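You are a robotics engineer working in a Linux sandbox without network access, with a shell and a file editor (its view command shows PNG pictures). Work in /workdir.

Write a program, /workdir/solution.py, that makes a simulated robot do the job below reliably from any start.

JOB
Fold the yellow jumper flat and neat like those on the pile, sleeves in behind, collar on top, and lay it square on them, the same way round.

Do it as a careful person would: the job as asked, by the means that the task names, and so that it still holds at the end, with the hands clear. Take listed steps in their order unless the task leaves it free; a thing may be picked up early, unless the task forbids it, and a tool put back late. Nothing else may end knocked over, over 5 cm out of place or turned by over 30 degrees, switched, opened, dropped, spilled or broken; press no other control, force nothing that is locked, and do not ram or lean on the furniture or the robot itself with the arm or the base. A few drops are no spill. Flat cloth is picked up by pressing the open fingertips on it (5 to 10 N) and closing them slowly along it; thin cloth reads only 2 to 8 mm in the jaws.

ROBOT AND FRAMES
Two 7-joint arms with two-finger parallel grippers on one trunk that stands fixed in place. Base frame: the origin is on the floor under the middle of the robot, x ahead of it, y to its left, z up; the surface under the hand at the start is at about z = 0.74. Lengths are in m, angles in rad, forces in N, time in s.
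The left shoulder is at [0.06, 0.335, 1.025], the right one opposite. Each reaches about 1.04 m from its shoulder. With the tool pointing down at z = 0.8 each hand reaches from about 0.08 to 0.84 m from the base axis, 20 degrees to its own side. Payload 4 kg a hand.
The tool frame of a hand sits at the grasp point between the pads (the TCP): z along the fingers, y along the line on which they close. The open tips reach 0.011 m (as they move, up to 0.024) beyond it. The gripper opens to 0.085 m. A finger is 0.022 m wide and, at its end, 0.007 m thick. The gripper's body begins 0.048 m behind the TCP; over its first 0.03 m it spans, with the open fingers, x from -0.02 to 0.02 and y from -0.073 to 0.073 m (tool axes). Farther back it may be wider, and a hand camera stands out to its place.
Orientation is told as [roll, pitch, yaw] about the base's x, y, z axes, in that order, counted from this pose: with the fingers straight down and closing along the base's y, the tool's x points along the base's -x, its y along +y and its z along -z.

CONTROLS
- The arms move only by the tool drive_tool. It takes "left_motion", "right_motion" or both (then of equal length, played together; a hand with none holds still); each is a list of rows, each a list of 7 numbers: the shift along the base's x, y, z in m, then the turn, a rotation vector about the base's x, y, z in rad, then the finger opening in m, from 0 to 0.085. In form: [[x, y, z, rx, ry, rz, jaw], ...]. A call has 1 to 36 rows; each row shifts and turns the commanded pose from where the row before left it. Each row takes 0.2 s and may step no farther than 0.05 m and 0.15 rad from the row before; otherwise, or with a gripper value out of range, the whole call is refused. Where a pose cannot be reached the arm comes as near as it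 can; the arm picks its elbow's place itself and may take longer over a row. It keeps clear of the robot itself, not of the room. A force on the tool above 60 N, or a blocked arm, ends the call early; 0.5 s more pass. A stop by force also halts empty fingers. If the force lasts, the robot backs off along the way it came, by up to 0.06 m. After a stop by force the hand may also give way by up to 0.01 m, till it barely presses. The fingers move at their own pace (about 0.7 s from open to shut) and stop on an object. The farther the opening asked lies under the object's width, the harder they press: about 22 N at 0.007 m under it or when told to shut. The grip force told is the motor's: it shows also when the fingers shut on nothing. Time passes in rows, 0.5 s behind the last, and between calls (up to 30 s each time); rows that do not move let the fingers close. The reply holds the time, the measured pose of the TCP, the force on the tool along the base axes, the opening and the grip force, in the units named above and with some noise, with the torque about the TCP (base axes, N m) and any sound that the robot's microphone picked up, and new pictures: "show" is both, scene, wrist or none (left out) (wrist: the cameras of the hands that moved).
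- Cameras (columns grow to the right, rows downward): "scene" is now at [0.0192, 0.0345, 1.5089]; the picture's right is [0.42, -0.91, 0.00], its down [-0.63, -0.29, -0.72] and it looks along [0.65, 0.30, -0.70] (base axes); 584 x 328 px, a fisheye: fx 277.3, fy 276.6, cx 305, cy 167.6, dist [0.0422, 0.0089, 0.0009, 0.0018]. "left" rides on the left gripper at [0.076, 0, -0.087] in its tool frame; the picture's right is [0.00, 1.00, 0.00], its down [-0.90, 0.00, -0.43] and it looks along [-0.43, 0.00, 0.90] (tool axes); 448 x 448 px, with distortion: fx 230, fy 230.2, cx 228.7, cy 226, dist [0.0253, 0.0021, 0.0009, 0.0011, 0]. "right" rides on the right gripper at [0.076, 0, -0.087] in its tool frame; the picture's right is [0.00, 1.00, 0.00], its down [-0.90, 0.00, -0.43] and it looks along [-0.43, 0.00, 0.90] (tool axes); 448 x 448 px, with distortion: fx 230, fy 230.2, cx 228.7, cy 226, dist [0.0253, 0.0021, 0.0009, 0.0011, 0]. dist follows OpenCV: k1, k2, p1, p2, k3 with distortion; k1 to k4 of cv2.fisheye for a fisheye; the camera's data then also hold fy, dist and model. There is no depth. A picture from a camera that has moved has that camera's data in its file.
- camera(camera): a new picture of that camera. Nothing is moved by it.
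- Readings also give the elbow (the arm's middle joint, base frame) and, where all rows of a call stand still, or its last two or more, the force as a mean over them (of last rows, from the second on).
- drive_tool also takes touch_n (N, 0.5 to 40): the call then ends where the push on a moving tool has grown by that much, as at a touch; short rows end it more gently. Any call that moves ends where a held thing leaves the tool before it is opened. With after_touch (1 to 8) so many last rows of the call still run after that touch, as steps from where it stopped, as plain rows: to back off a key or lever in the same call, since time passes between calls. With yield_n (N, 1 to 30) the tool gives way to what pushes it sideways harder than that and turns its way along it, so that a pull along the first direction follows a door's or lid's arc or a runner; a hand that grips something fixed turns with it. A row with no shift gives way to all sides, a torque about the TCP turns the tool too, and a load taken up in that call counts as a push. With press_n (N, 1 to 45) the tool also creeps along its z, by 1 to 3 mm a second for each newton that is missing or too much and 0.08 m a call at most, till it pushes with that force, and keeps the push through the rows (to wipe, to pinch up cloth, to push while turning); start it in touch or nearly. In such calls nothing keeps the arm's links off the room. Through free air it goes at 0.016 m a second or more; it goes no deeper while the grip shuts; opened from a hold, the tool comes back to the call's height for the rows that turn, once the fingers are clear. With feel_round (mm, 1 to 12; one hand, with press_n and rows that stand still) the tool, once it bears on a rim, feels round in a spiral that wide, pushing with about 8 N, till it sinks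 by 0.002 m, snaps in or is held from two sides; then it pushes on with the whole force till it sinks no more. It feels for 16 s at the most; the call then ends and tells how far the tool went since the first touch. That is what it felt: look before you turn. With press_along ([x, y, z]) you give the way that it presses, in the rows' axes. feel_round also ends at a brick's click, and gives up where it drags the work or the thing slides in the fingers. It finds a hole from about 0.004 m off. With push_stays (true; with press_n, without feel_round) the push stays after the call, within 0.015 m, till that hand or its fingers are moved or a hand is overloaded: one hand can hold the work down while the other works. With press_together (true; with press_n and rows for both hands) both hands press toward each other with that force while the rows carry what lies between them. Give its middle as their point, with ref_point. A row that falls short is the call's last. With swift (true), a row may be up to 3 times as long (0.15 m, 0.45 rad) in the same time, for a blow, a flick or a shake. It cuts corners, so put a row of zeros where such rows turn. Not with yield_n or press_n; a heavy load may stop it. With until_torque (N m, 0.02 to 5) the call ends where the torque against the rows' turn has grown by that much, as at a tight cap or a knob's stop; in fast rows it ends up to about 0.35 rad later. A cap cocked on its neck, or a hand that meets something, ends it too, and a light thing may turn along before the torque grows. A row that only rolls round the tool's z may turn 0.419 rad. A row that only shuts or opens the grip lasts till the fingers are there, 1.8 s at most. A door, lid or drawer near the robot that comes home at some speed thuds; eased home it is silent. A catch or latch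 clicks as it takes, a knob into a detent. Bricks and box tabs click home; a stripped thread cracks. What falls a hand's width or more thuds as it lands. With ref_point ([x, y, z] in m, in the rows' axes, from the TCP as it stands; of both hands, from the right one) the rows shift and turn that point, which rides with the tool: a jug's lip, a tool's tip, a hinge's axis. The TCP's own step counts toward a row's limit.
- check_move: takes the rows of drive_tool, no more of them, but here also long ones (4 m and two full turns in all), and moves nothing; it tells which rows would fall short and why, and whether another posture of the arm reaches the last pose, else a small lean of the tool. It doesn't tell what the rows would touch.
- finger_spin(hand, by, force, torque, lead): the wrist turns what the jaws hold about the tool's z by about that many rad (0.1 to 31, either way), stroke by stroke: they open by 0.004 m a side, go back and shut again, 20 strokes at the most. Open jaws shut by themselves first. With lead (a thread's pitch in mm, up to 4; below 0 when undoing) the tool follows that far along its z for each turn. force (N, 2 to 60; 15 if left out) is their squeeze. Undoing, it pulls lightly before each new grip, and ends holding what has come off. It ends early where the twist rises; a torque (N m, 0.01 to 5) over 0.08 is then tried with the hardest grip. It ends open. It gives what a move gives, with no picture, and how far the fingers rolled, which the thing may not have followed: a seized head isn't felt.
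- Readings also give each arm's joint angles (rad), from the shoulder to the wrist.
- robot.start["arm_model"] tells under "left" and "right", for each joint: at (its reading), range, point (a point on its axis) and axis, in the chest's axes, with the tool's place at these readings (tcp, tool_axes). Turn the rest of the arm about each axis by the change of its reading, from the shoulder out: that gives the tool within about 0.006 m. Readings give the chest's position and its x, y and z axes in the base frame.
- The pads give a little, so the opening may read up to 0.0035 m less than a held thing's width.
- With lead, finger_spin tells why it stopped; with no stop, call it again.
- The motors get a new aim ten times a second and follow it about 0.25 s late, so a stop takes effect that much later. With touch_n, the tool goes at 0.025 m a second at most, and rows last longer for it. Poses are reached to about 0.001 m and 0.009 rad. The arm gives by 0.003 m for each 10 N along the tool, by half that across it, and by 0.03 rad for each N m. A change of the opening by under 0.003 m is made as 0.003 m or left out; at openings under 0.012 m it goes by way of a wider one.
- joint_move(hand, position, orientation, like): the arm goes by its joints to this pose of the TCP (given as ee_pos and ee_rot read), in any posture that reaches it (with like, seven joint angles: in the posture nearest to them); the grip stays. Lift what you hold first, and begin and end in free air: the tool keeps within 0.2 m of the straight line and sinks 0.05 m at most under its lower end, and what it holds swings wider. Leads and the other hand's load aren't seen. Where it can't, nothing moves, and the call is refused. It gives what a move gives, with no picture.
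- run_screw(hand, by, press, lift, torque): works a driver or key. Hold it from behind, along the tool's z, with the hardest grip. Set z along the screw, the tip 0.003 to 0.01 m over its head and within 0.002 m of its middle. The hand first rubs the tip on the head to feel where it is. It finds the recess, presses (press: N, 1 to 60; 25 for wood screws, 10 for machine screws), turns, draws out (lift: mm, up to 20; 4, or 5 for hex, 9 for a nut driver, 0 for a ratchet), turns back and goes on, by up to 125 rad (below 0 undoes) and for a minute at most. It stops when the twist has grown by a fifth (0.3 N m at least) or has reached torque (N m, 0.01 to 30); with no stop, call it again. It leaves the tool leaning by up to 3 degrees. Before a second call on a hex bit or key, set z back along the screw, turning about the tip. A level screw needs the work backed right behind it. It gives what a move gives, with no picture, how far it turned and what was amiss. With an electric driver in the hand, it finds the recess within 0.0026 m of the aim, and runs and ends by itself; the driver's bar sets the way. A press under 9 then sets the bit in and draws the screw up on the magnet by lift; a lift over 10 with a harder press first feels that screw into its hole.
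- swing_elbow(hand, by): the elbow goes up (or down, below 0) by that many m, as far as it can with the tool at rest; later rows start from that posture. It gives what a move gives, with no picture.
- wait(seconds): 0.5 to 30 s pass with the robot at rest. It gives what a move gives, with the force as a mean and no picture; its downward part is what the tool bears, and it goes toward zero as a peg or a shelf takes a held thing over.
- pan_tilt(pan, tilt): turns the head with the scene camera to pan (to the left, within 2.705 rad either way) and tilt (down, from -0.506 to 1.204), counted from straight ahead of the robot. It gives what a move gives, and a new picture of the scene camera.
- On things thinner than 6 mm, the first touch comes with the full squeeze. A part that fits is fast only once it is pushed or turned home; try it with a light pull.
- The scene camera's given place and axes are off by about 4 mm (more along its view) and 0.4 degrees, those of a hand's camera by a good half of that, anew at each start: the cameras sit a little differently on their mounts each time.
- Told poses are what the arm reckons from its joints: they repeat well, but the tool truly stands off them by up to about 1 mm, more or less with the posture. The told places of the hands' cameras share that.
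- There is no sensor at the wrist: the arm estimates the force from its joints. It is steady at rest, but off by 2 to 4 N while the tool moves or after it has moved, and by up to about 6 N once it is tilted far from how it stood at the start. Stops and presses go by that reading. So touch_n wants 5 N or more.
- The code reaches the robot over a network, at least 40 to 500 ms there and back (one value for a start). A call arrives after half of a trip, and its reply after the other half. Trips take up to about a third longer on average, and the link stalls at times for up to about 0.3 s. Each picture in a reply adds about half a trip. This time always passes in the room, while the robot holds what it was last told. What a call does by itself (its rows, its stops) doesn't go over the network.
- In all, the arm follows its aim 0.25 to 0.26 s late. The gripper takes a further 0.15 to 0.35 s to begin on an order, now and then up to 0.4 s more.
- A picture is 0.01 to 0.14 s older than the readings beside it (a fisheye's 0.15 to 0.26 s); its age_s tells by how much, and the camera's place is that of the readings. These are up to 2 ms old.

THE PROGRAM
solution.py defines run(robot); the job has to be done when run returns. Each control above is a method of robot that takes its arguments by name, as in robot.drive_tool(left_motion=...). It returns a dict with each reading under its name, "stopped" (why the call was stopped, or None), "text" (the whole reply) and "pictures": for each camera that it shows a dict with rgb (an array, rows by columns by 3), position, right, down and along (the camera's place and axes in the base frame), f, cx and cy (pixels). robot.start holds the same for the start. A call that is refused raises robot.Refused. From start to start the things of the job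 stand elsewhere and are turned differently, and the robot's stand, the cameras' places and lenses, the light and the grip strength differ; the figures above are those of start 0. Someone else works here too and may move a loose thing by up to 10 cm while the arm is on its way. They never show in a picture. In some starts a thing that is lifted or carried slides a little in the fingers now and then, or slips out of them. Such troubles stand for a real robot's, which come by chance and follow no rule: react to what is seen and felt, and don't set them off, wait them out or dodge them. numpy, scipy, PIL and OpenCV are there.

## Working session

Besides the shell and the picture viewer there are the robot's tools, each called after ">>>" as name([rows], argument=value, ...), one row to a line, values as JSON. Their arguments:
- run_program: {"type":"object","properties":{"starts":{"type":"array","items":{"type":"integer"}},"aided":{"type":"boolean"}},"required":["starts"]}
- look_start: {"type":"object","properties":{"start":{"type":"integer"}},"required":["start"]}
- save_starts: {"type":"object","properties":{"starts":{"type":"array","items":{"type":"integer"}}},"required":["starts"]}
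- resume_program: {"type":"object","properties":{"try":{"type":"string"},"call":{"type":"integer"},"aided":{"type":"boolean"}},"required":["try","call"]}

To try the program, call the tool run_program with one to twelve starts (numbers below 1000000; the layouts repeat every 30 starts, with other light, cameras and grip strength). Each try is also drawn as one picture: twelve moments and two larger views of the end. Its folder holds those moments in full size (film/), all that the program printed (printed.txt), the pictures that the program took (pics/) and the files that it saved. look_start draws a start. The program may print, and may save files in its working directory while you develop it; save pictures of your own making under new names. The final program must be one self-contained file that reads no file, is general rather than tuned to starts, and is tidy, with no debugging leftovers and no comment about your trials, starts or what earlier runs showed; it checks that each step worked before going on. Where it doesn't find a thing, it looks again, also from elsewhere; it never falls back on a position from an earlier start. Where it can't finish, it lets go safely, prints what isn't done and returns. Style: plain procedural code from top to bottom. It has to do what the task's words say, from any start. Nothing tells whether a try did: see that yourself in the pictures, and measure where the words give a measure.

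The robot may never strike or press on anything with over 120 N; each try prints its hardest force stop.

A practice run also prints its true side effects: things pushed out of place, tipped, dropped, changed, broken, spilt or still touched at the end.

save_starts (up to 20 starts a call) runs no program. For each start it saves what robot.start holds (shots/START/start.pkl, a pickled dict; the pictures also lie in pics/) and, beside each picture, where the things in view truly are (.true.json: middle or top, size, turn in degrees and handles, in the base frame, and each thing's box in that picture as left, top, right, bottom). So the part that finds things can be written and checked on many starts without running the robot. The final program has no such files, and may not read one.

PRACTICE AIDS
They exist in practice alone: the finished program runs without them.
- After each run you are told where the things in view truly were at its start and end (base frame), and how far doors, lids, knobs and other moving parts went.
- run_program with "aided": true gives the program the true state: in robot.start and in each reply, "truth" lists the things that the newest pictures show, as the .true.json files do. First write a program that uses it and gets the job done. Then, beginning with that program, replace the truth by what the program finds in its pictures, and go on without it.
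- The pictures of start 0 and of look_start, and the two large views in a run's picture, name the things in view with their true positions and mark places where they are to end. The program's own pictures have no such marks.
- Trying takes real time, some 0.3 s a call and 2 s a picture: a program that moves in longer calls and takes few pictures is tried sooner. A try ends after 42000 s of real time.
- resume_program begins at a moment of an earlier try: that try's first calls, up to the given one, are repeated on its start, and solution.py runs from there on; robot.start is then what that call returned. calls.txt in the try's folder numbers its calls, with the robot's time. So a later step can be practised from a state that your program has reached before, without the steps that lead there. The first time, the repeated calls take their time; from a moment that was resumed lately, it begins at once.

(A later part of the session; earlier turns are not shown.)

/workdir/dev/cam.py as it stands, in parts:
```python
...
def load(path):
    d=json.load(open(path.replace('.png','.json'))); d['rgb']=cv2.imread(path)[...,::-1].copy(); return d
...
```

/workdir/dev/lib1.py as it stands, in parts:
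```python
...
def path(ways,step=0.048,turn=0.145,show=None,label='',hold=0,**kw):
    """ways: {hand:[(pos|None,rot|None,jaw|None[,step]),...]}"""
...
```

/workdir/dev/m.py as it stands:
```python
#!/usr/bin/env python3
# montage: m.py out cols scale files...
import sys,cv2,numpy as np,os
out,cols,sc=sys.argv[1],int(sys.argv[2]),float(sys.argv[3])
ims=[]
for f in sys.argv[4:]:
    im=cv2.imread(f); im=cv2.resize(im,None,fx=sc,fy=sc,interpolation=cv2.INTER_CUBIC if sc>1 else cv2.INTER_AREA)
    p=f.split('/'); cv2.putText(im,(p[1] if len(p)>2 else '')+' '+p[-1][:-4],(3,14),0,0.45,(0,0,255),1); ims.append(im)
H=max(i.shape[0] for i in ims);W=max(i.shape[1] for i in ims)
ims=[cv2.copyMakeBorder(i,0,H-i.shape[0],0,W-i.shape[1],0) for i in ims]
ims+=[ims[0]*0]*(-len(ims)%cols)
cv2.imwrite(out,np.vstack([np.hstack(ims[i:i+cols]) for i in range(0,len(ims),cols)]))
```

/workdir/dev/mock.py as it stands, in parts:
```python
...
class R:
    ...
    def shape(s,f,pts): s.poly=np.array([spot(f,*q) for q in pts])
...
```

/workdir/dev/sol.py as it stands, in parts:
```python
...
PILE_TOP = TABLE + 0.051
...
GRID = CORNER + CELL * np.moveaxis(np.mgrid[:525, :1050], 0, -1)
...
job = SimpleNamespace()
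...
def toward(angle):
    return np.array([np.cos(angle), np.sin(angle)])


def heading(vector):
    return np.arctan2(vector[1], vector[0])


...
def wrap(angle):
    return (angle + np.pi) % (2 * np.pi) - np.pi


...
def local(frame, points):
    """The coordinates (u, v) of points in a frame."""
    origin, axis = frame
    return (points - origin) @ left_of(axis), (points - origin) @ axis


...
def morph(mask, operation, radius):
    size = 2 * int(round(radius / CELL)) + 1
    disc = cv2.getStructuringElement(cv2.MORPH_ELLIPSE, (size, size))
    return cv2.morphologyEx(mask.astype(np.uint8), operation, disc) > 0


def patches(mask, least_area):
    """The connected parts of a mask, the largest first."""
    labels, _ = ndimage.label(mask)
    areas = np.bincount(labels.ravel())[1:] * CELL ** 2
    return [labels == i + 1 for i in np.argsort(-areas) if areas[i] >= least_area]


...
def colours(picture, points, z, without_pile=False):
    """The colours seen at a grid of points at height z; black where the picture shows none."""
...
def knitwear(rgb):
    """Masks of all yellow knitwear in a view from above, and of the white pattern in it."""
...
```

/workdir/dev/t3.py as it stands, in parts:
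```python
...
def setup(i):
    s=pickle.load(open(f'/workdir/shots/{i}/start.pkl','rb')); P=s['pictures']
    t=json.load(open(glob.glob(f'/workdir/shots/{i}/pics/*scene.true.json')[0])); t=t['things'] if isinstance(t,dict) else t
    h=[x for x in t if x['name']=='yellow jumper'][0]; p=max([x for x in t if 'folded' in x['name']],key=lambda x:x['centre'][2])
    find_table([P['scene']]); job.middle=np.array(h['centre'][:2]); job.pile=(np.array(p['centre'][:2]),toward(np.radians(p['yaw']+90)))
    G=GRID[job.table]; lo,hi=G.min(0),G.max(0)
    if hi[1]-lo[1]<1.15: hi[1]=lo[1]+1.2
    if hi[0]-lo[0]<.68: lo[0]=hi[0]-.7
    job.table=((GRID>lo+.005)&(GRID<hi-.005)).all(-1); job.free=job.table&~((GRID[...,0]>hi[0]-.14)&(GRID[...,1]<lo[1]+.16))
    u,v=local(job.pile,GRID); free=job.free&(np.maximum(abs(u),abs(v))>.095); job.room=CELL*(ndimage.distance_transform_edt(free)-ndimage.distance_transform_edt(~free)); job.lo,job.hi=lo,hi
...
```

View /workdir/dev/o.png

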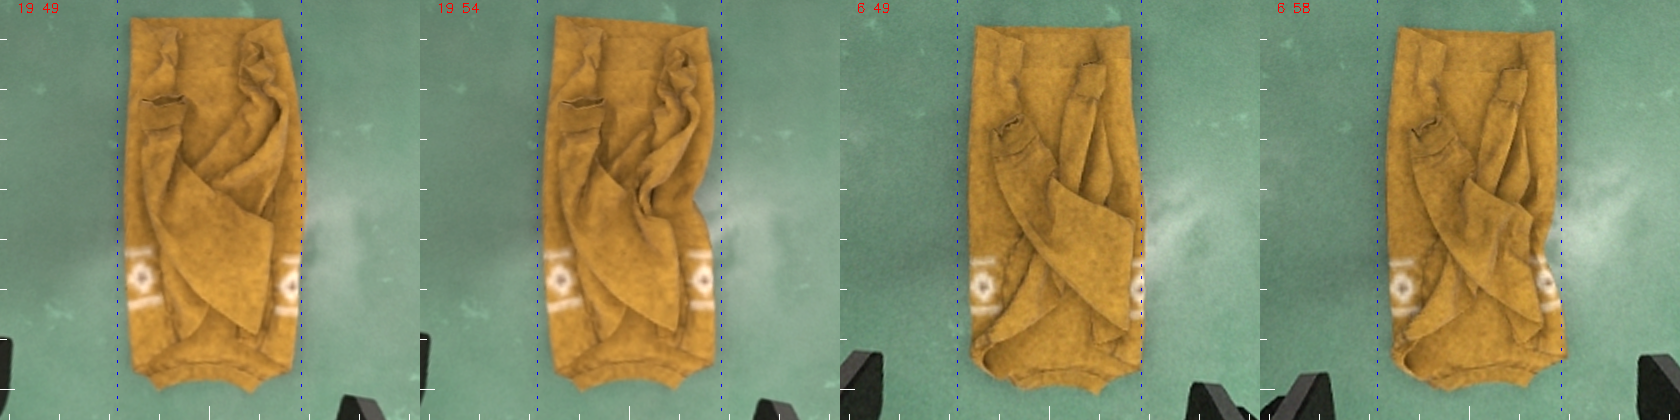

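View /workdir/dev/a.png

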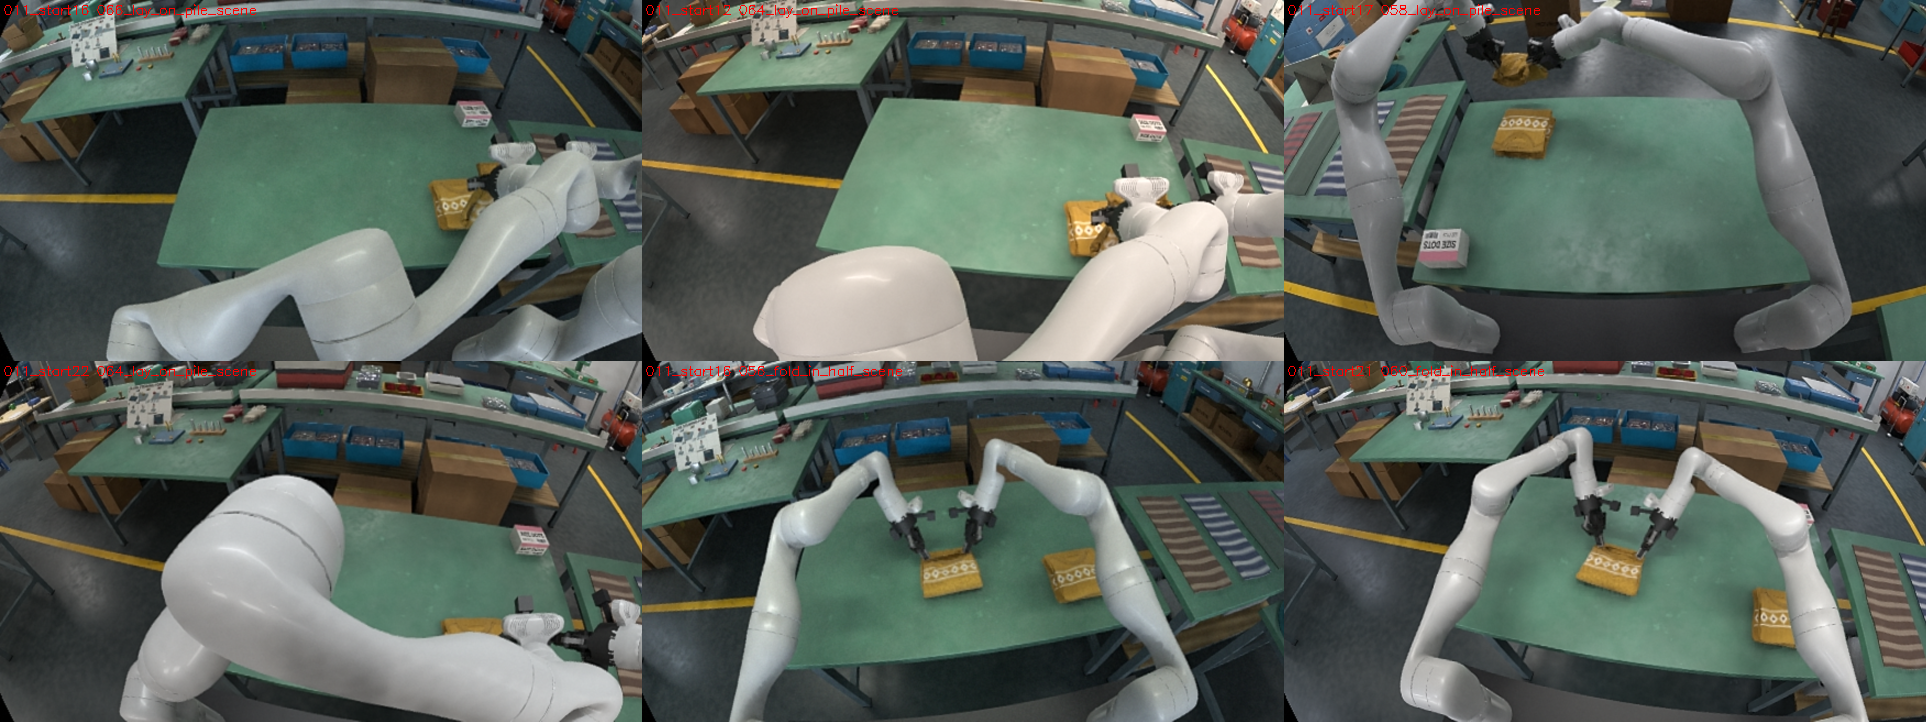

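```bash
cd /workdir; python3 dev/m.py dev/o.png 4 1.05 runs/011_start16/06[24]*.png runs/011_start16/06[79]*.png runs/011_start12/06[02]*.png runs/011_start12/06[57]*.png runs/011_start22/06[0257]*.png;  awk '/^packet/{f=1} f' runs/011_start16/log.txt | cut -c1-260
```

```text
packet (array([ 0.588, -0.01 ]), array([0.998, 0.062])) [0.183 0.183] fill 0.9329
pinch t=400.7 real=4518  | l [0.63  0.063 0.81 ] err 0.001 F[0, 1, 1] gap 42.5/0 j[0.3, 0.9, -0.1, 1.2, -0.0, 1.0, -0.4] | r [ 0.638 -0.075  0.809] err 0.002 F[1, -1, 0] gap 41.8/0 j[0.3, 1.0, -0.2, 1.1, 0.0, 1.0, -0.3]
  pic 062_pinch_right
  pic 063_pinch_left
shift [ 0.008 -0.   ] agreement 0.9051952
shift [ 0.008 -0.002] agreement 0.88565654
pinch t=402.5 real=4545  | l [0.638 0.063 0.766] err 0.002 F[-1, 1, 4] gap 42.5/0 j[0.3, 1.0, -0.1, 1.1, -0.0, 0.9, -0.4] | r [ 0.646 -0.077  0.766] err 0.003 F[2, 0, 5] gap 42.5/1 j[0.2, 1.0, -0.2, 1.1, 0.0, 1.0, -0.3]
press_down t=403.6 real=4591  | l [0.638 0.063 0.766] err 0.004 F[-2, 2, 7] gap 42.8/1 j[0.3, 1.0, -0.1, 1.1, -0.0, 0.9, -0.4] | r [ 0.646 -0.077  0.766] err 0.003 F[0, 0, 6] gap 42.5/0 j[0.2, 1.0, -0.2, 1.1, 0.0, 0.9, -0.3]
work_fingers t=407.5 real=4766  | l [0.639 0.057 0.769] err 0.008 F[1, -4, 6] gap 8.4/20 j[0.3, 1.0, -0.1, 1.1, -0.0, 0.9, -0.4] | r [ 0.646 -0.072  0.77 ] err 0.007 F[3, 5, 4] gap 5.9/18 j[0.3, 1.0, -0.2, 1.1, 0.0, 1.0, -0.3]
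pinch t=408.5 real=4818  | l [0.637 0.058 0.772] err 0.005 F[2, -4, 1] gap 8.1/19 j[0.3, 1.0, -0.1, 1.1, -0.0, 0.9, -0.4] | r [ 0.645 -0.072  0.773] err 0.004 F[2, 3, -2] gap 5.9/17 j[0.3, 1.0, -0.2, 1.1, 0.0, 1.0, -0.3]
  pic 064_pinch_right
  pic 065_pinch_left
GRIP l 8.1 lean 0.14 yaw off 0.00 r 5.9 lean 0.14 yaw off 0.00
lay_on_pile t=414.8 real=5085  | l [ 0.405 -0.342  1.005] err 0.004 F[2, -2, 0] gap 8.1/19 j[1.5, 1.0, 0.5, 0.7, 0.2, 1.2, -1.4] | r [ 0.414 -0.478  1.003] err 0.004 F[2, 6, 1] gap 5.6/17 j[-0.6, 0.1, 0.3, 2.2, -1.0, 0.8, 1.7]
  pic 066_lay_on_pile_scene
lay_on_pile t=417.6 real=5197  | l [ 0.55  -0.327  0.83 ] err 0.003 F[-1, -4, 0] gap 7.7/18 j[0.9, 1.2, 0.1, 0.5, -0.2, 1.0, -0.9] | r [ 0.564 -0.47   0.825] err 0.002 F[1, 6, 2] gap 5.9/18 j[-0.1, 0.8, 0.4, 1.5, -0.5, 1.0, 0.8]
  pic 067_lay_on_pile_right
  pic 068_lay_on_pile_left
lay_on_pile t=419.1 real=5247  | l [ 0.55  -0.327  0.825] err 0.003 F[0, -5, 1] gap 8.1/18 j[0.9, 1.2, 0.1, 0.5, -0.2, 1.0, -0.9] | r [ 0.564 -0.471  0.822] err 0.003 F[2, 6, 4] gap 5.9/18 j[-0.1, 0.8, 0.4, 1.5, -0.5, 1.0, 0.8]
press_down t=420.1 real=5286  | l [ 0.55  -0.327  0.823] err 0.003 F[1, -5, 1] gap 8.1/18 j[0.9, 1.2, 0.1, 0.6, -0.2, 1.0, -0.9] | r [ 0.564 -0.47   0.822] err 0.004 F[1, 6, 4] gap 5.9/18 j[-0.1, 0.8, 0.4, 1.5, -0.5, 1.0, 0.8]
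press_down t=421.2 real=5329  | l [ 0.55  -0.327  0.822] err 0.003 F[0, -4, 2] gap 8.1/18 j[0.9, 1.2, 0.1, 0.5, -0.2, 1.0, -0.9] | r [ 0.564 -0.47   0.822] err 0.004 F[1, 6, 4] gap 5.9/17 j[-0.1, 0.8, 0.4, 1.5, -0.5, 1.0, 0.8]
work_fingers t=425.5 real=5466  | l [ 0.553 -0.322  0.818] err 0.004 F[0, 2, 0] gap 36.0/0 j[0.9, 1.2, 0.1, 0.6, -0.2, 1.0, -0.9] | r [ 0.564 -0.476  0.819] err 0.005 F[2, 0, 2] gap 36.0/0 j[-0.1, 0.8, 0.4, 1.5, -0.5, 1.0, 0.8]
lay_on_pile t=427.0 real=5500  | l [ 0.553 -0.321  0.898] err 0.005 F[1, 2, 1] gap 36.0/0 j[0.9, 1.2, 0.1, 0.4, -0.2, 1.2, -0.9] | r [ 0.563 -0.476  0.899] err 0.005 F[1, 0, -1] gap 36.0/0 j[-0.1, 0.7, 0.5, 1.4, -0.4, 1.2, 0.7]
park t=432.0 real=5506  | l [0.33  0.543 1.062] err 0.001 F[1, 1, 1] gap 85.3/0 j[-0.1, 0.1, 0.6, 1.7, -0.1, 1.3, 0.1] | r [ 0.329 -0.558  1.06 ] err 0.001 F[2, -1, -1] gap 84.9/0 j[0.0, 0.1, 0.8, 1.7, -0.1, 1.3, 0.1]
run t=434.2 real=5508  | r [ 0.448 -0.395  0.939] err 0.001 F[2, -1, -1] gap 84.9/0 j[0.3, 0.2, 0.6, 2.0, -0.2, 0.7, 0.2]
  pic 069_run_right
park t=436.2 real=5510  | l [0.331 0.543 1.06 ] err 0.001 F[-1, 0, 2] gap 85.3/0 j[-0.1, 0.1, 0.6, 1.7, -0.1, 1.3, 0.1] | r [ 0.33  -0.557  1.061] err 0.001 F[3, 0, 0] gap 84.9/0 j[0.0, 0.1, 0.8, 1.7, -0.1, 1.3, 0.1]
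```

View /workdir/dev/o.png

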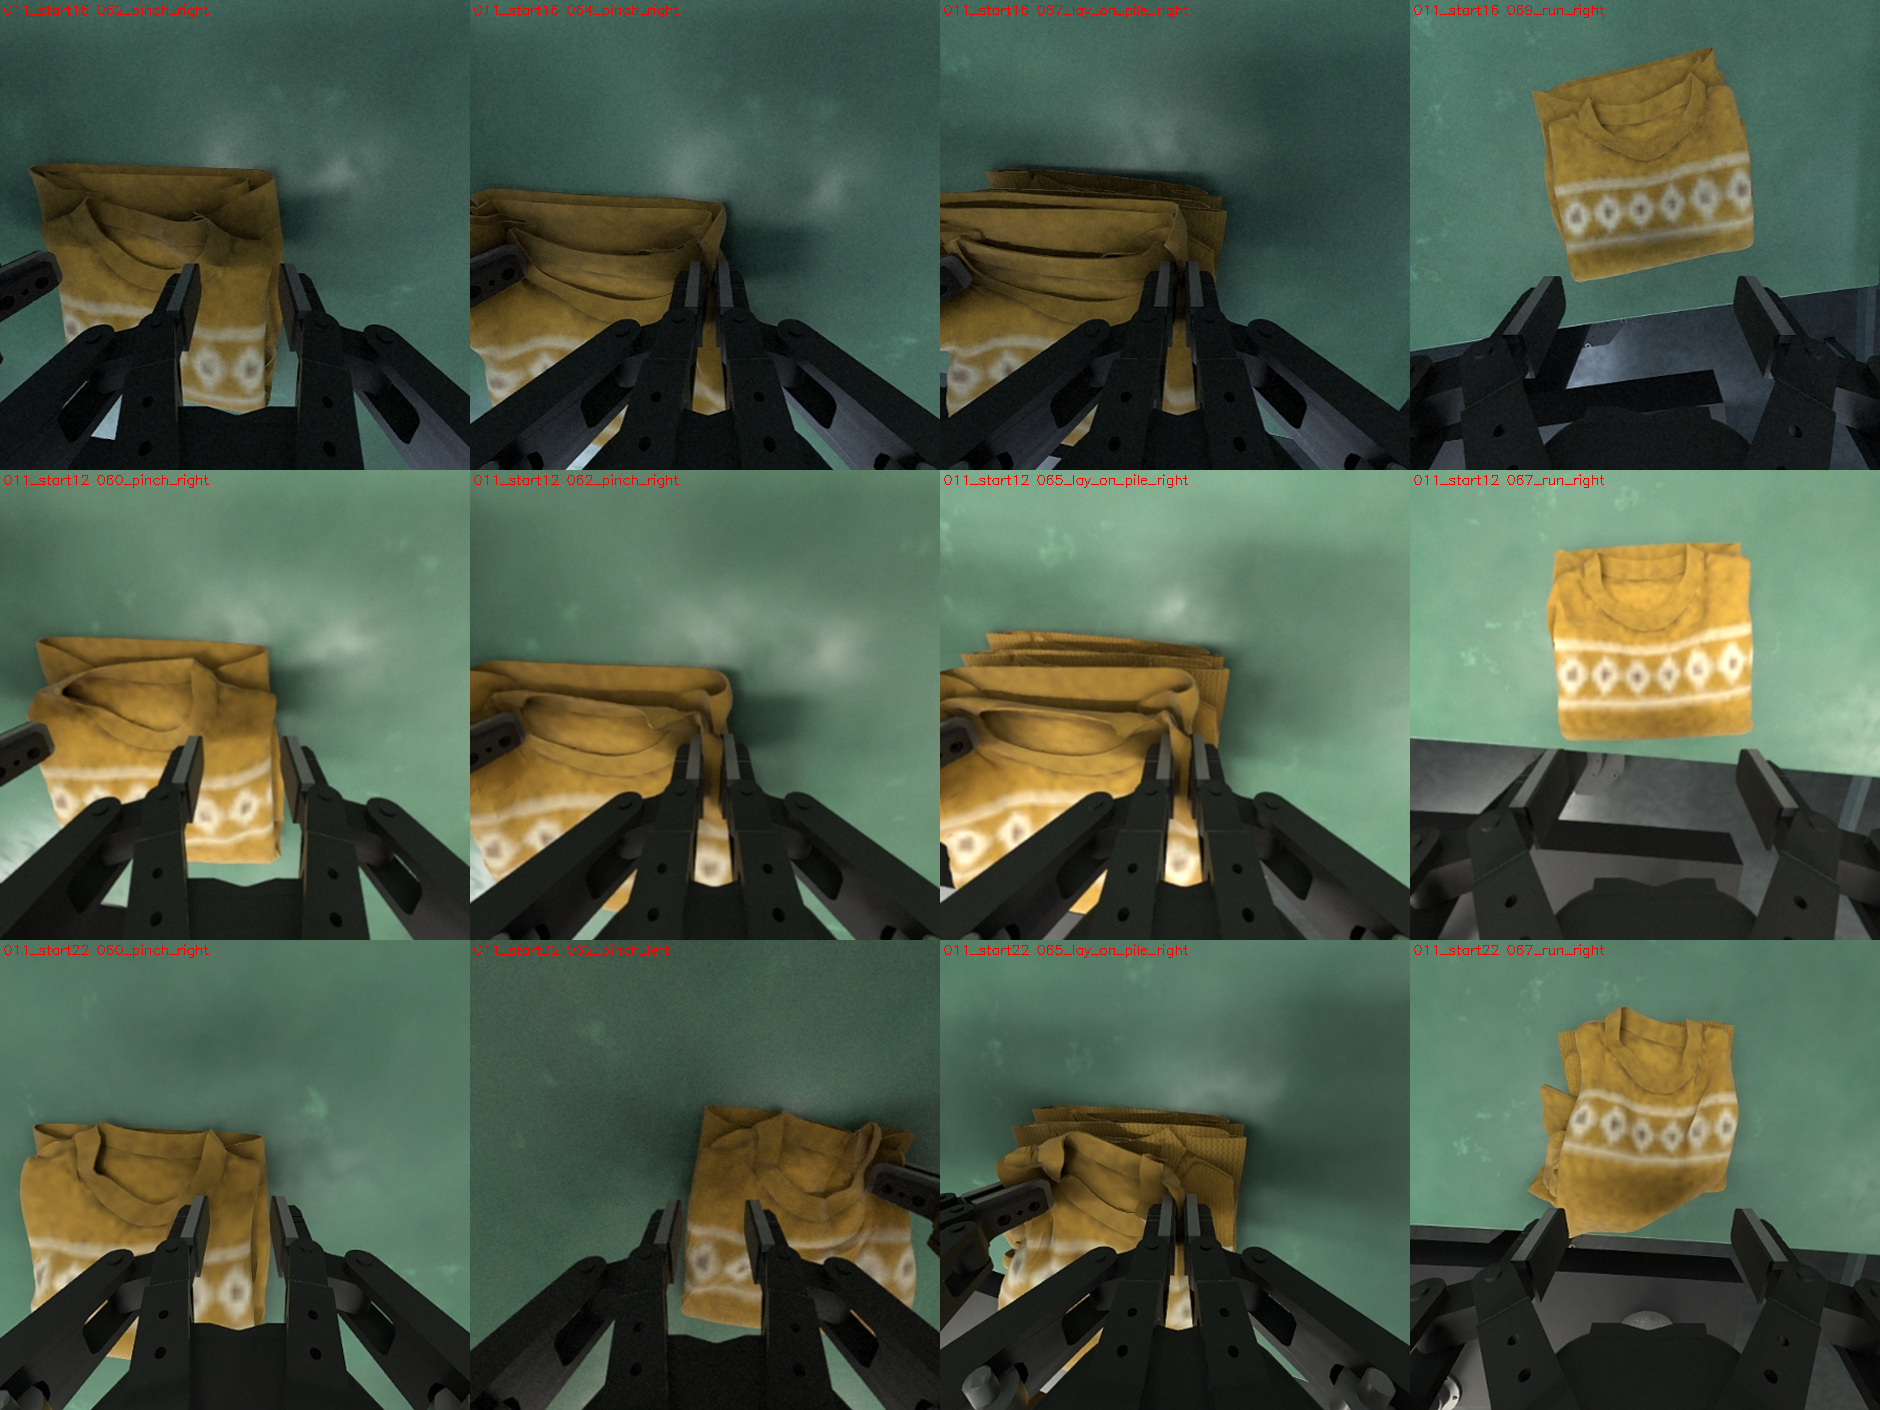

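```bash
cd /workdir; for d in runs/0{08,09,11}_*; do echo -n "$(basename $d): "; grep -E "^pile" $d/log.txt | grep -oE "\[[^]]*\]" | tr -d '\n' | tr -s ' '; grep -E "^SETBACK" $d/log.txt | sort | uniq -c | tr -s ' ' | tr '\n' ';'; grep "^shift" $d/log.txt | tr -d '[]' | awk '{d=sqrt($2*$2+$3*$3); if(d>0.013) printf " shift%d:%.3f",NR,d}'; echo; done; grep -h "^trail" runs/011*/log.txt | awk '{printf "%s ",$3}'; echo; grep -h "^hem" runs/011*/log.txt | awk '{printf "%s ",$NF}'; echo; for d in runs/011*; do grep -h "^body" $d/log.txt | head -2 | sed 's/.*)) //' | tr '\n' '|'; done
```

```text
008_start0: [0.539, 0.081][0.96 , 0.279][0.003 0.003][0.538, 0.082][0.962, 0.275][0.007 0.007] 2 SETBACK a pinch took no cloth;
008_start10: [ 0.589, -0.236][0.894, 0.447][0.001 0.002] 1 SETBACK a move was stopped: stopped in row 5 (left hand): the held thing left the tool; the commanded pose is now the measured one;
008_start12: [ 0.461, -0.297][0.997, 0.077][0.003 0.001][ 0.462, -0.298][0.994, 0.106][0.003 0.002]
008_start16: [ 0.504, -0.403][1. , 0.026][0.004 0.004][ 0.504, -0.403][1. , 0.027][0.004 0.002][ 0.504, -0.403][0.998, 0.061][0.002 0.003][ 0.504, -0.403][1. , 0.026][0.004 0.001][ 0.504, -0.402][0.998, 0.061][0.002 0.001][ 0.504, -0.403][1. , 0.026][0.005 0.003][ 0.504, -0.403][1. , 0.026][0.004 0.003][ 0.504, -0.402][1. , 0.026][ 0.005 -0.001][ 0.504, -0.402][0.998, 0.058][0.003 0.001][ 0.504, -0.402][0.998, 0.06 ][0.002 0.002][ 0.505, -0.404][0.998, 0.058][0.004 0.001] 1 SETBACK the jumper is not where it was seen; shift2:0.034
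008_start17: [0.694, 0.311][-0.997, 0.078][-0.009 -0.003][0.694, 0.311][-0.997, 0.074][-0.005 0. ]
008_start18: [ 0.478, -0.269][0.998, 0.057][ 0.002 -0. ][ 0.478, -0.27 ][0.998, 0.057][0.002 0.002] 2 SETBACK a move was stopped: stopped in row 1 (left hand): the arm was blocked (hand on the other arm); the commanded pose is now the measured one; 1 SETBACK the jumper is not where it was seen; shift2:0.034
008_start19: [ 0.495, -0.38 ][ 0.993, -0.121][0.006 0. ] 1 SETBACK a pinch took no cloth; 1 SETBACK the cuffs were not found; shift3:0.018
008_start21: [ 0.44 , -0.401][ 0.999, -0.054][0.001 0. ][ 0.439, -0.402][ 0.994, -0.108][0.006 0.001] 3 SETBACK a pinch took no cloth;
008_start22: [ 0.387, -0.312][0.991, 0.136][0.005 0.008][ 0.387, -0.312][0.99 , 0.138][0.004 0.001] 3 SETBACK a pinch took no cloth;
008_start25: [ 0.536, -0.474][0.861, 0.509][0.003 0.003][ 0.536, -0.474][0.857, 0.514][0.005 0.003] 1 SETBACK the cuffs were not found; shift3:0.015 shift6:0.014
008_start28: [ 0.468, -0.23 ][ 0.995, -0.1 ][0.02 0.033][ 0.468, -0.23 ][ 0.997, -0.083][0.019 0.032][ 0.47 , -0.209][ 0.992, -0.124][0.016 0.012][ 0.468, -0.231][ 0.997, -0.083][-0.007 0.011][ 0.468, -0.231][ 0.997, -0.083][0. 0.][ 0.468, -0.231][ 0.997, -0.081][0. 0.001][ 0.468, -0.231][ 0.997, -0.083][0.001 0. ][ 0.468, -0.231][ 0.997, -0.083][0.001 0.001][ 0.468, -0.231][ 0.997, -0.083][0.001 0.001][ 0.467, -0.231][ 0.995, -0.104][0.003 0.001][ 0.468, -0.231][ 0.996, -0.085][0.001 0.002][ 0.468, -0.231][ 0.997, -0.08 ][0.001 0.001][ 0.468, -0.231][ 0.996, -0.085][0.001 0. ][ 0.468, -0.231][ 0.996, -0.085][ 0.004 -0.001] 1 SETBACK a pinch took no cloth; 1 SETBACK the cuffs were not found;
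008_start6: [ 0.469, -0.34 ][ 0.92 , -0.391][ 0.003 -0.001] 2 SETBACK a pinch took no cloth; 1 SETBACK the jumper is not where it was seen; shift2:0.034
009_start1: [ 0.509, -0.24 ][0.999, 0.043][ 0.51, -0.24][0.999, 0.051]
009_start10: [ 0.589, -0.236][0.894, 0.447][ 0.59 , -0.237][0.894, 0.447]
009_start12: [ 0.462, -0.298][0.995, 0.102][ 0.462, -0.299][0.995, 0.1 ]
009_start16: [ 0.505, -0.402][0.998, 0.062][ 0.505, -0.402][0.998, 0.064][ 0.505, -0.401][0.998, 0.065][ 0.504, -0.401][0.998, 0.062] 1 SETBACK a pinch took no cloth;
009_start17: [0.694, 0.311][-0.992, 0.124] 1 SETBACK a hand did not get where it was sent; 1 SETBACK a pinch took no cloth;
009_start18: [ 0.478, -0.269][0.998, 0.055][ 0.478, -0.27 ][0.998, 0.057]
009_start19: [ 0.495, -0.38 ][ 0.999, -0.045] 1 SETBACK a move was stopped: stopped in row 1 (left hand): the held thing left the tool; the commanded pose is now the measured one;
009_start21: [ 0.439, -0.401][ 0.997, -0.083][ 0.439, -0.403][ 0.992, -0.127]
009_start22: [ 0.387, -0.312][0.992, 0.127][ 0.388, -0.312][0.991, 0.132]
009_start25: [ 0.536, -0.472][0.862, 0.506] 1 SETBACK a pinch took no cloth;
009_start28: [ 0.467, -0.231][ 0.994, -0.106] 1 SETBACK a pinch took no cloth;
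009_start6: [ 0.47 , -0.339][ 0.92 , -0.391][ 0.47 , -0.339][ 0.921, -0.39 ]
011_start1: [ 0.509, -0.241][1. , 0.022] 1 SETBACK a fold did not work; 3 SETBACK a pinch took no cloth;
011_start11: [ 0.45 , -0.002][ 1. , -0.017] 1 SETBACK a fold did not work; 3 SETBACK a pinch took no cloth;
011_start12: [ 0.462, -0.298][0.995, 0.102][ 0.462, -0.298][0.995, 0.102]
011_start16: [ 0.504, -0.402][0.998, 0.059][ 0.504, -0.401][0.998, 0.058][ 0.504, -0.402][0.998, 0.058][ 0.505, -0.404][0.998, 0.061]
011_start17: [0.694, 0.31 ][-0.992, 0.124][0.694, 0.311][-0.997, 0.071]
011_start18: [ 0.478, -0.27 ][1. , 0.026][ 0.478, -0.27 ][0.998, 0.055]
011_start19: [ 0.495, -0.379][ 0.996, -0.085] 1 SETBACK a fold did not work; 3 SETBACK a pinch took no cloth;
011_start21: [ 0.439, -0.401][ 0.997, -0.081][ 0.439, -0.403][ 0.992, -0.127] 1 SETBACK a pinch took no cloth;
011_start22: [ 0.387, -0.312][0.992, 0.124][ 0.387, -0.313][0.997, 0.079]
011_start25: [ 0.536, -0.473][0.865, 0.501][ 0.537, -0.474][0.859, 0.511] 2 SETBACK a pinch took no cloth;
011_start27: [ 0.511, -0.03 ][0.999, 0.043][ 0.512, -0.03 ][0.997, 0.081]
011_start6: [ 0.47 , -0.339][ 0.92 , -0.391][ 0.47, -0.34][ 0.92 , -0.392] 2 SETBACK a pinch took no cloth;
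0.018 0.046 -0.06 -0.05 -0.0489 -0.048 -0.054 -0.056 -0.0265 -0.054 0.018 -0.03 
0.5126 0.9068 0.8846 0.5108 0.8435 0.8865 0.5268 0.9389 0.9652 0.5276 0.8929 0.8858 0.5257 0.9237 0.938 0.5173 0.9288 0.9603 0.5099 0.8296 0.9286 0.528 0.8805 0.9392 0.5253 0.9169 0.9461 0.5197 0.8809 0.8912 0.5101 0.8394 0.9599 0.5003 0.9239 0.8968 
0.211 white 0.0|0.371 white 0.0|0.21 white 0.0|0.369 white 0.0001|0.209 white 0.0002|0.369 white 0.0003|0.206 white 0.0|0.368 white 0.0001|0.211 white 0.0|0.364 white 0.0001|0.208 white 0.0|0.362 white 0.0|0.212 white 0.0001|0.371 white 0.0004|0.21 white 0.0001|0.367 white 0.0004|0.211 white 0.0003|0.366 white 0.0004|0.208 white 0.0|0.367 white 0.0001|0.209 white 0.0|0.366 white 0.0|0.216 white 0.0003|0.362 white 0.0005|
```

```bash
cd /workdir; cp -r dev/src dev/src_011; grep -h "^sleeve" runs/011*/log.txt | sed 's/np.float64//g' | cut -c1-90 | awk '{printf "%s %s %s %.3f %.3f %s %s\n",$1,$2,$3,substr($4,3),substr($5,2),$6,$7}' | paste - - ; grep -h "^body.*moved" runs/011_start{16,19,27}/log.txt | awk '{printf "%s ",$NF}'; echo; cat dev/cam.py | head -30
cd dev; cat > t5.py <<'EOF'
import sys,re,glob,json; sys.path.insert(0,'/workdir/dev')
from sol import *
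import cam
job.table=np.ones(GRID.shape[:2],bool)
for d in sorted(glob.glob('/workdir/runs/011_*')):
    i=int(d.split('start')[1]); t=json.load(open(glob.glob(f'/workdir/shots/{i}/pics/*scene.true.json')[0])); t=t['things'] if isinstance(t,dict) else t
    p=max([x for x in t if 'folded' in x['name']],key=lambda x:x['centre'][2]); T=(np.array(p['centre'][:2]),toward(np.radians(p['yaw']+90)))
    for f in sorted(glob.glob(d+'/*measure_pile*.png'))[-2:]:
        pic=cam.load(f); knit,white=knitwear(colours(pic,GRID,PILE_TOP)); white&=np.linalg.norm(GRID-T[0],axis=-1)<.17
        P=GRID[ndimage.binary_fill_holes(patches(morph(white,cv2.MORPH_CLOSE,.012),.003)[0])]
        w,V=np.linalg.eigh(np.cov(P.T)); ax=V[:,0]*np.sign(V[:,0]@T[1]); u,v=local(T,P.mean(0))
        print(i,'ang err %.3f'%wrap(heading(ax)-heading(T[1])),'u %.4f v %.4f'%(u,v),np.sqrt(12*w))
EOF
python3 t5.py
```

```text
sleeve 1 0.2758 0.261 0.206 left 1.7185	sleeve -1 0.233 -0.259 0.183 left -1.6936
sleeve 1 0.2792 0.270 0.192 left 1.6334	sleeve -1 0.2326 -0.261 0.167 left -1.6131
sleeve 1 0.2816 0.257 0.209 left 1.6104	sleeve -1 0.2338 -0.262 0.187 right -1.6408
sleeve 1 0.2778 0.256 0.212 left 1.7804	sleeve -1 0.2388 -0.259 0.189 right -1.6865
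sleeve 1 0.2696 0.242 0.210 right 1.8113	sleeve -1 0.2373 -0.257 0.189 left -1.6991
sleeve 1 0.2673 0.251 0.204 left 1.6998	sleeve -1 0.2307 -0.259 0.181 right -1.6936
sleeve 1 0.2786 0.270 0.213 left 1.8269	sleeve -1 0.2416 -0.261 0.184 left -1.7225
sleeve 1 0.2882 0.260 0.212 left 1.9297	sleeve -1 0.235 -0.256 0.176 left -1.7033
sleeve 1 0.2786 0.256 0.213 left 1.695	sleeve -1 0.2349 -0.251 0.179 left -1.6935
sleeve 1 0.2745 0.257 0.203 right 1.8323	sleeve -1 0.245 -0.261 0.192 right -1.7071
sleeve 1 0.2895 0.265 0.205 left 1.7656	sleeve -1 0.2131 -0.256 0.153 left -1.5474
sleeve 1 0.2655 0.251 0.194 left 1.6529	sleeve -1 0.2261 -0.259 0.179 left -1.7396
0.7317 0.8246 0.7198 0.836 0.8056 0.7927 0.3168 0.7955 0.7812 0.6928 0.7808 0.7992 0.8113 0.6998 0.827 0.8913 0.879 0.745 0.7952 0.6973 0.8107 0.7679 0.6348 0.1801 
import numpy as np, cv2, json, pickle
def project(pic, P):
    P=np.asarray(P,float)-np.asarray(pic['position'])
    x,y,z=P@np.asarray(pic['right']),P@np.asarray(pic['down']),P@np.asarray(pic['along'])
    k=pic['dist']
    if pic['model']=='fisheye':
        r=np.hypot(x,y)+1e-12; t=np.arctan2(r,z); t2=t*t
        s=t*(1+t2*(k[0]+t2*(k[1]+t2*(k[2]+t2*k[3]))))/r
        u,v=x*s,y*s; bad=t>1.4
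    else:
        bad=z<1e-3; z=np.maximum(z,1e-3); x,y=x/z,y/z; r2=x*x+y*y
        s=1+r2*(k[0]+r2*(k[1]+r2*k[4]))
        u=x*s+2*k[2]*x*y+k[3]*(r2+2*x*x); v=y*s+k[2]*(r2+2*y*y)+2*k[3]*x*y
        bad|=r2>4
    return np.stack([np.where(bad,-1e4,u*pic['f']+pic['cx']),np.where(bad,-1e4,v*pic['fy']+pic['cy'])],-1)
def ortho(pic,z,x0=0.1,x1=1.1,y0=-0.8,y1=1.1,res=0.002):
    xs=np.arange(x1,x0,-res); ys=np.arange(y1,y0,-res)
    X,Y=np.meshgrid(xs,ys,indexing='ij')
    uv=project(pic,np.stack([X,Y,X*0+z],-1)).astype(np.float32)
    return cv2.remap(pic['rgb'],uv[...,0],uv[...,1],cv2.INTER_CUBIC)
def load(path):
    d=json.load(open(path.replace('.png','.json'))); d['rgb']=cv2.imread(path)[...,::-1].copy(); return d
def save(path,rgb): cv2.imwrite(path,np.ascontiguousarray(rgb[...,::-1]))
1 ang err -0.005 u 0.0033 v -0.0171 [0.056 0.159]
11 ang err 0.012 u 0.0051 v -0.0148 [0.055 0.156]
12 ang err -0.002 u 0.0010 v -0.0186 [0.056 0.159]
12 ang err -0.003 u -0.0000 v -0.0187 [0.056 0.156]
16 ang err -0.003 u 0.0034 v -0.0165 [0.055 0.156]
16 ang err -0.006 u 0.0006 v -0.0156 [0.056 0.154]
17 ang err -0.013 u 0.0011 v -0.0177 [0.056 0.158]
17 ang err 0.004 u -0.0003 v -0.0187 [0.055 0.157]
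18 ang err 0.004 u 0.0031 v -0.0132 [0.056 0.162]
18 ang err 0.006 u 0.0017 v -0.0134 [0.056 0.159]
19 ang err 0.005 u 0.0025 v -0.0157 [0.055 0.155]
21 ang err -0.004 u 0.0001 v -0.0147 [0.056 0.155]
21 ang err -0.011 u -0.0006 v -0.0145 [0.056 0.154]
22 ang err 0.002 u 0.0024 v -0.0135 [0.054 0.155]
22 ang err -0.011 u 0.0014 v -0.0128 [0.055 0.154]
25 ang err -0.003 u 0.0046 v -0.0138 [0.055 0.158]
25 ang err 0.006 u 0.0032 v -0.0134 [0.055 0.156]
27 ang err 0.005 u 0.0009 v -0.0199 [0.055 0.156]
27 ang err 0.009 u 0.0003 v -0.0196 [0.055 0.155]
6 ang err -0.000 u 0.0029 v -0.0181 [0.055 0.156]
6 ang err -0.000 u 0.0028 v -0.0178 [0.055 0.156]
```

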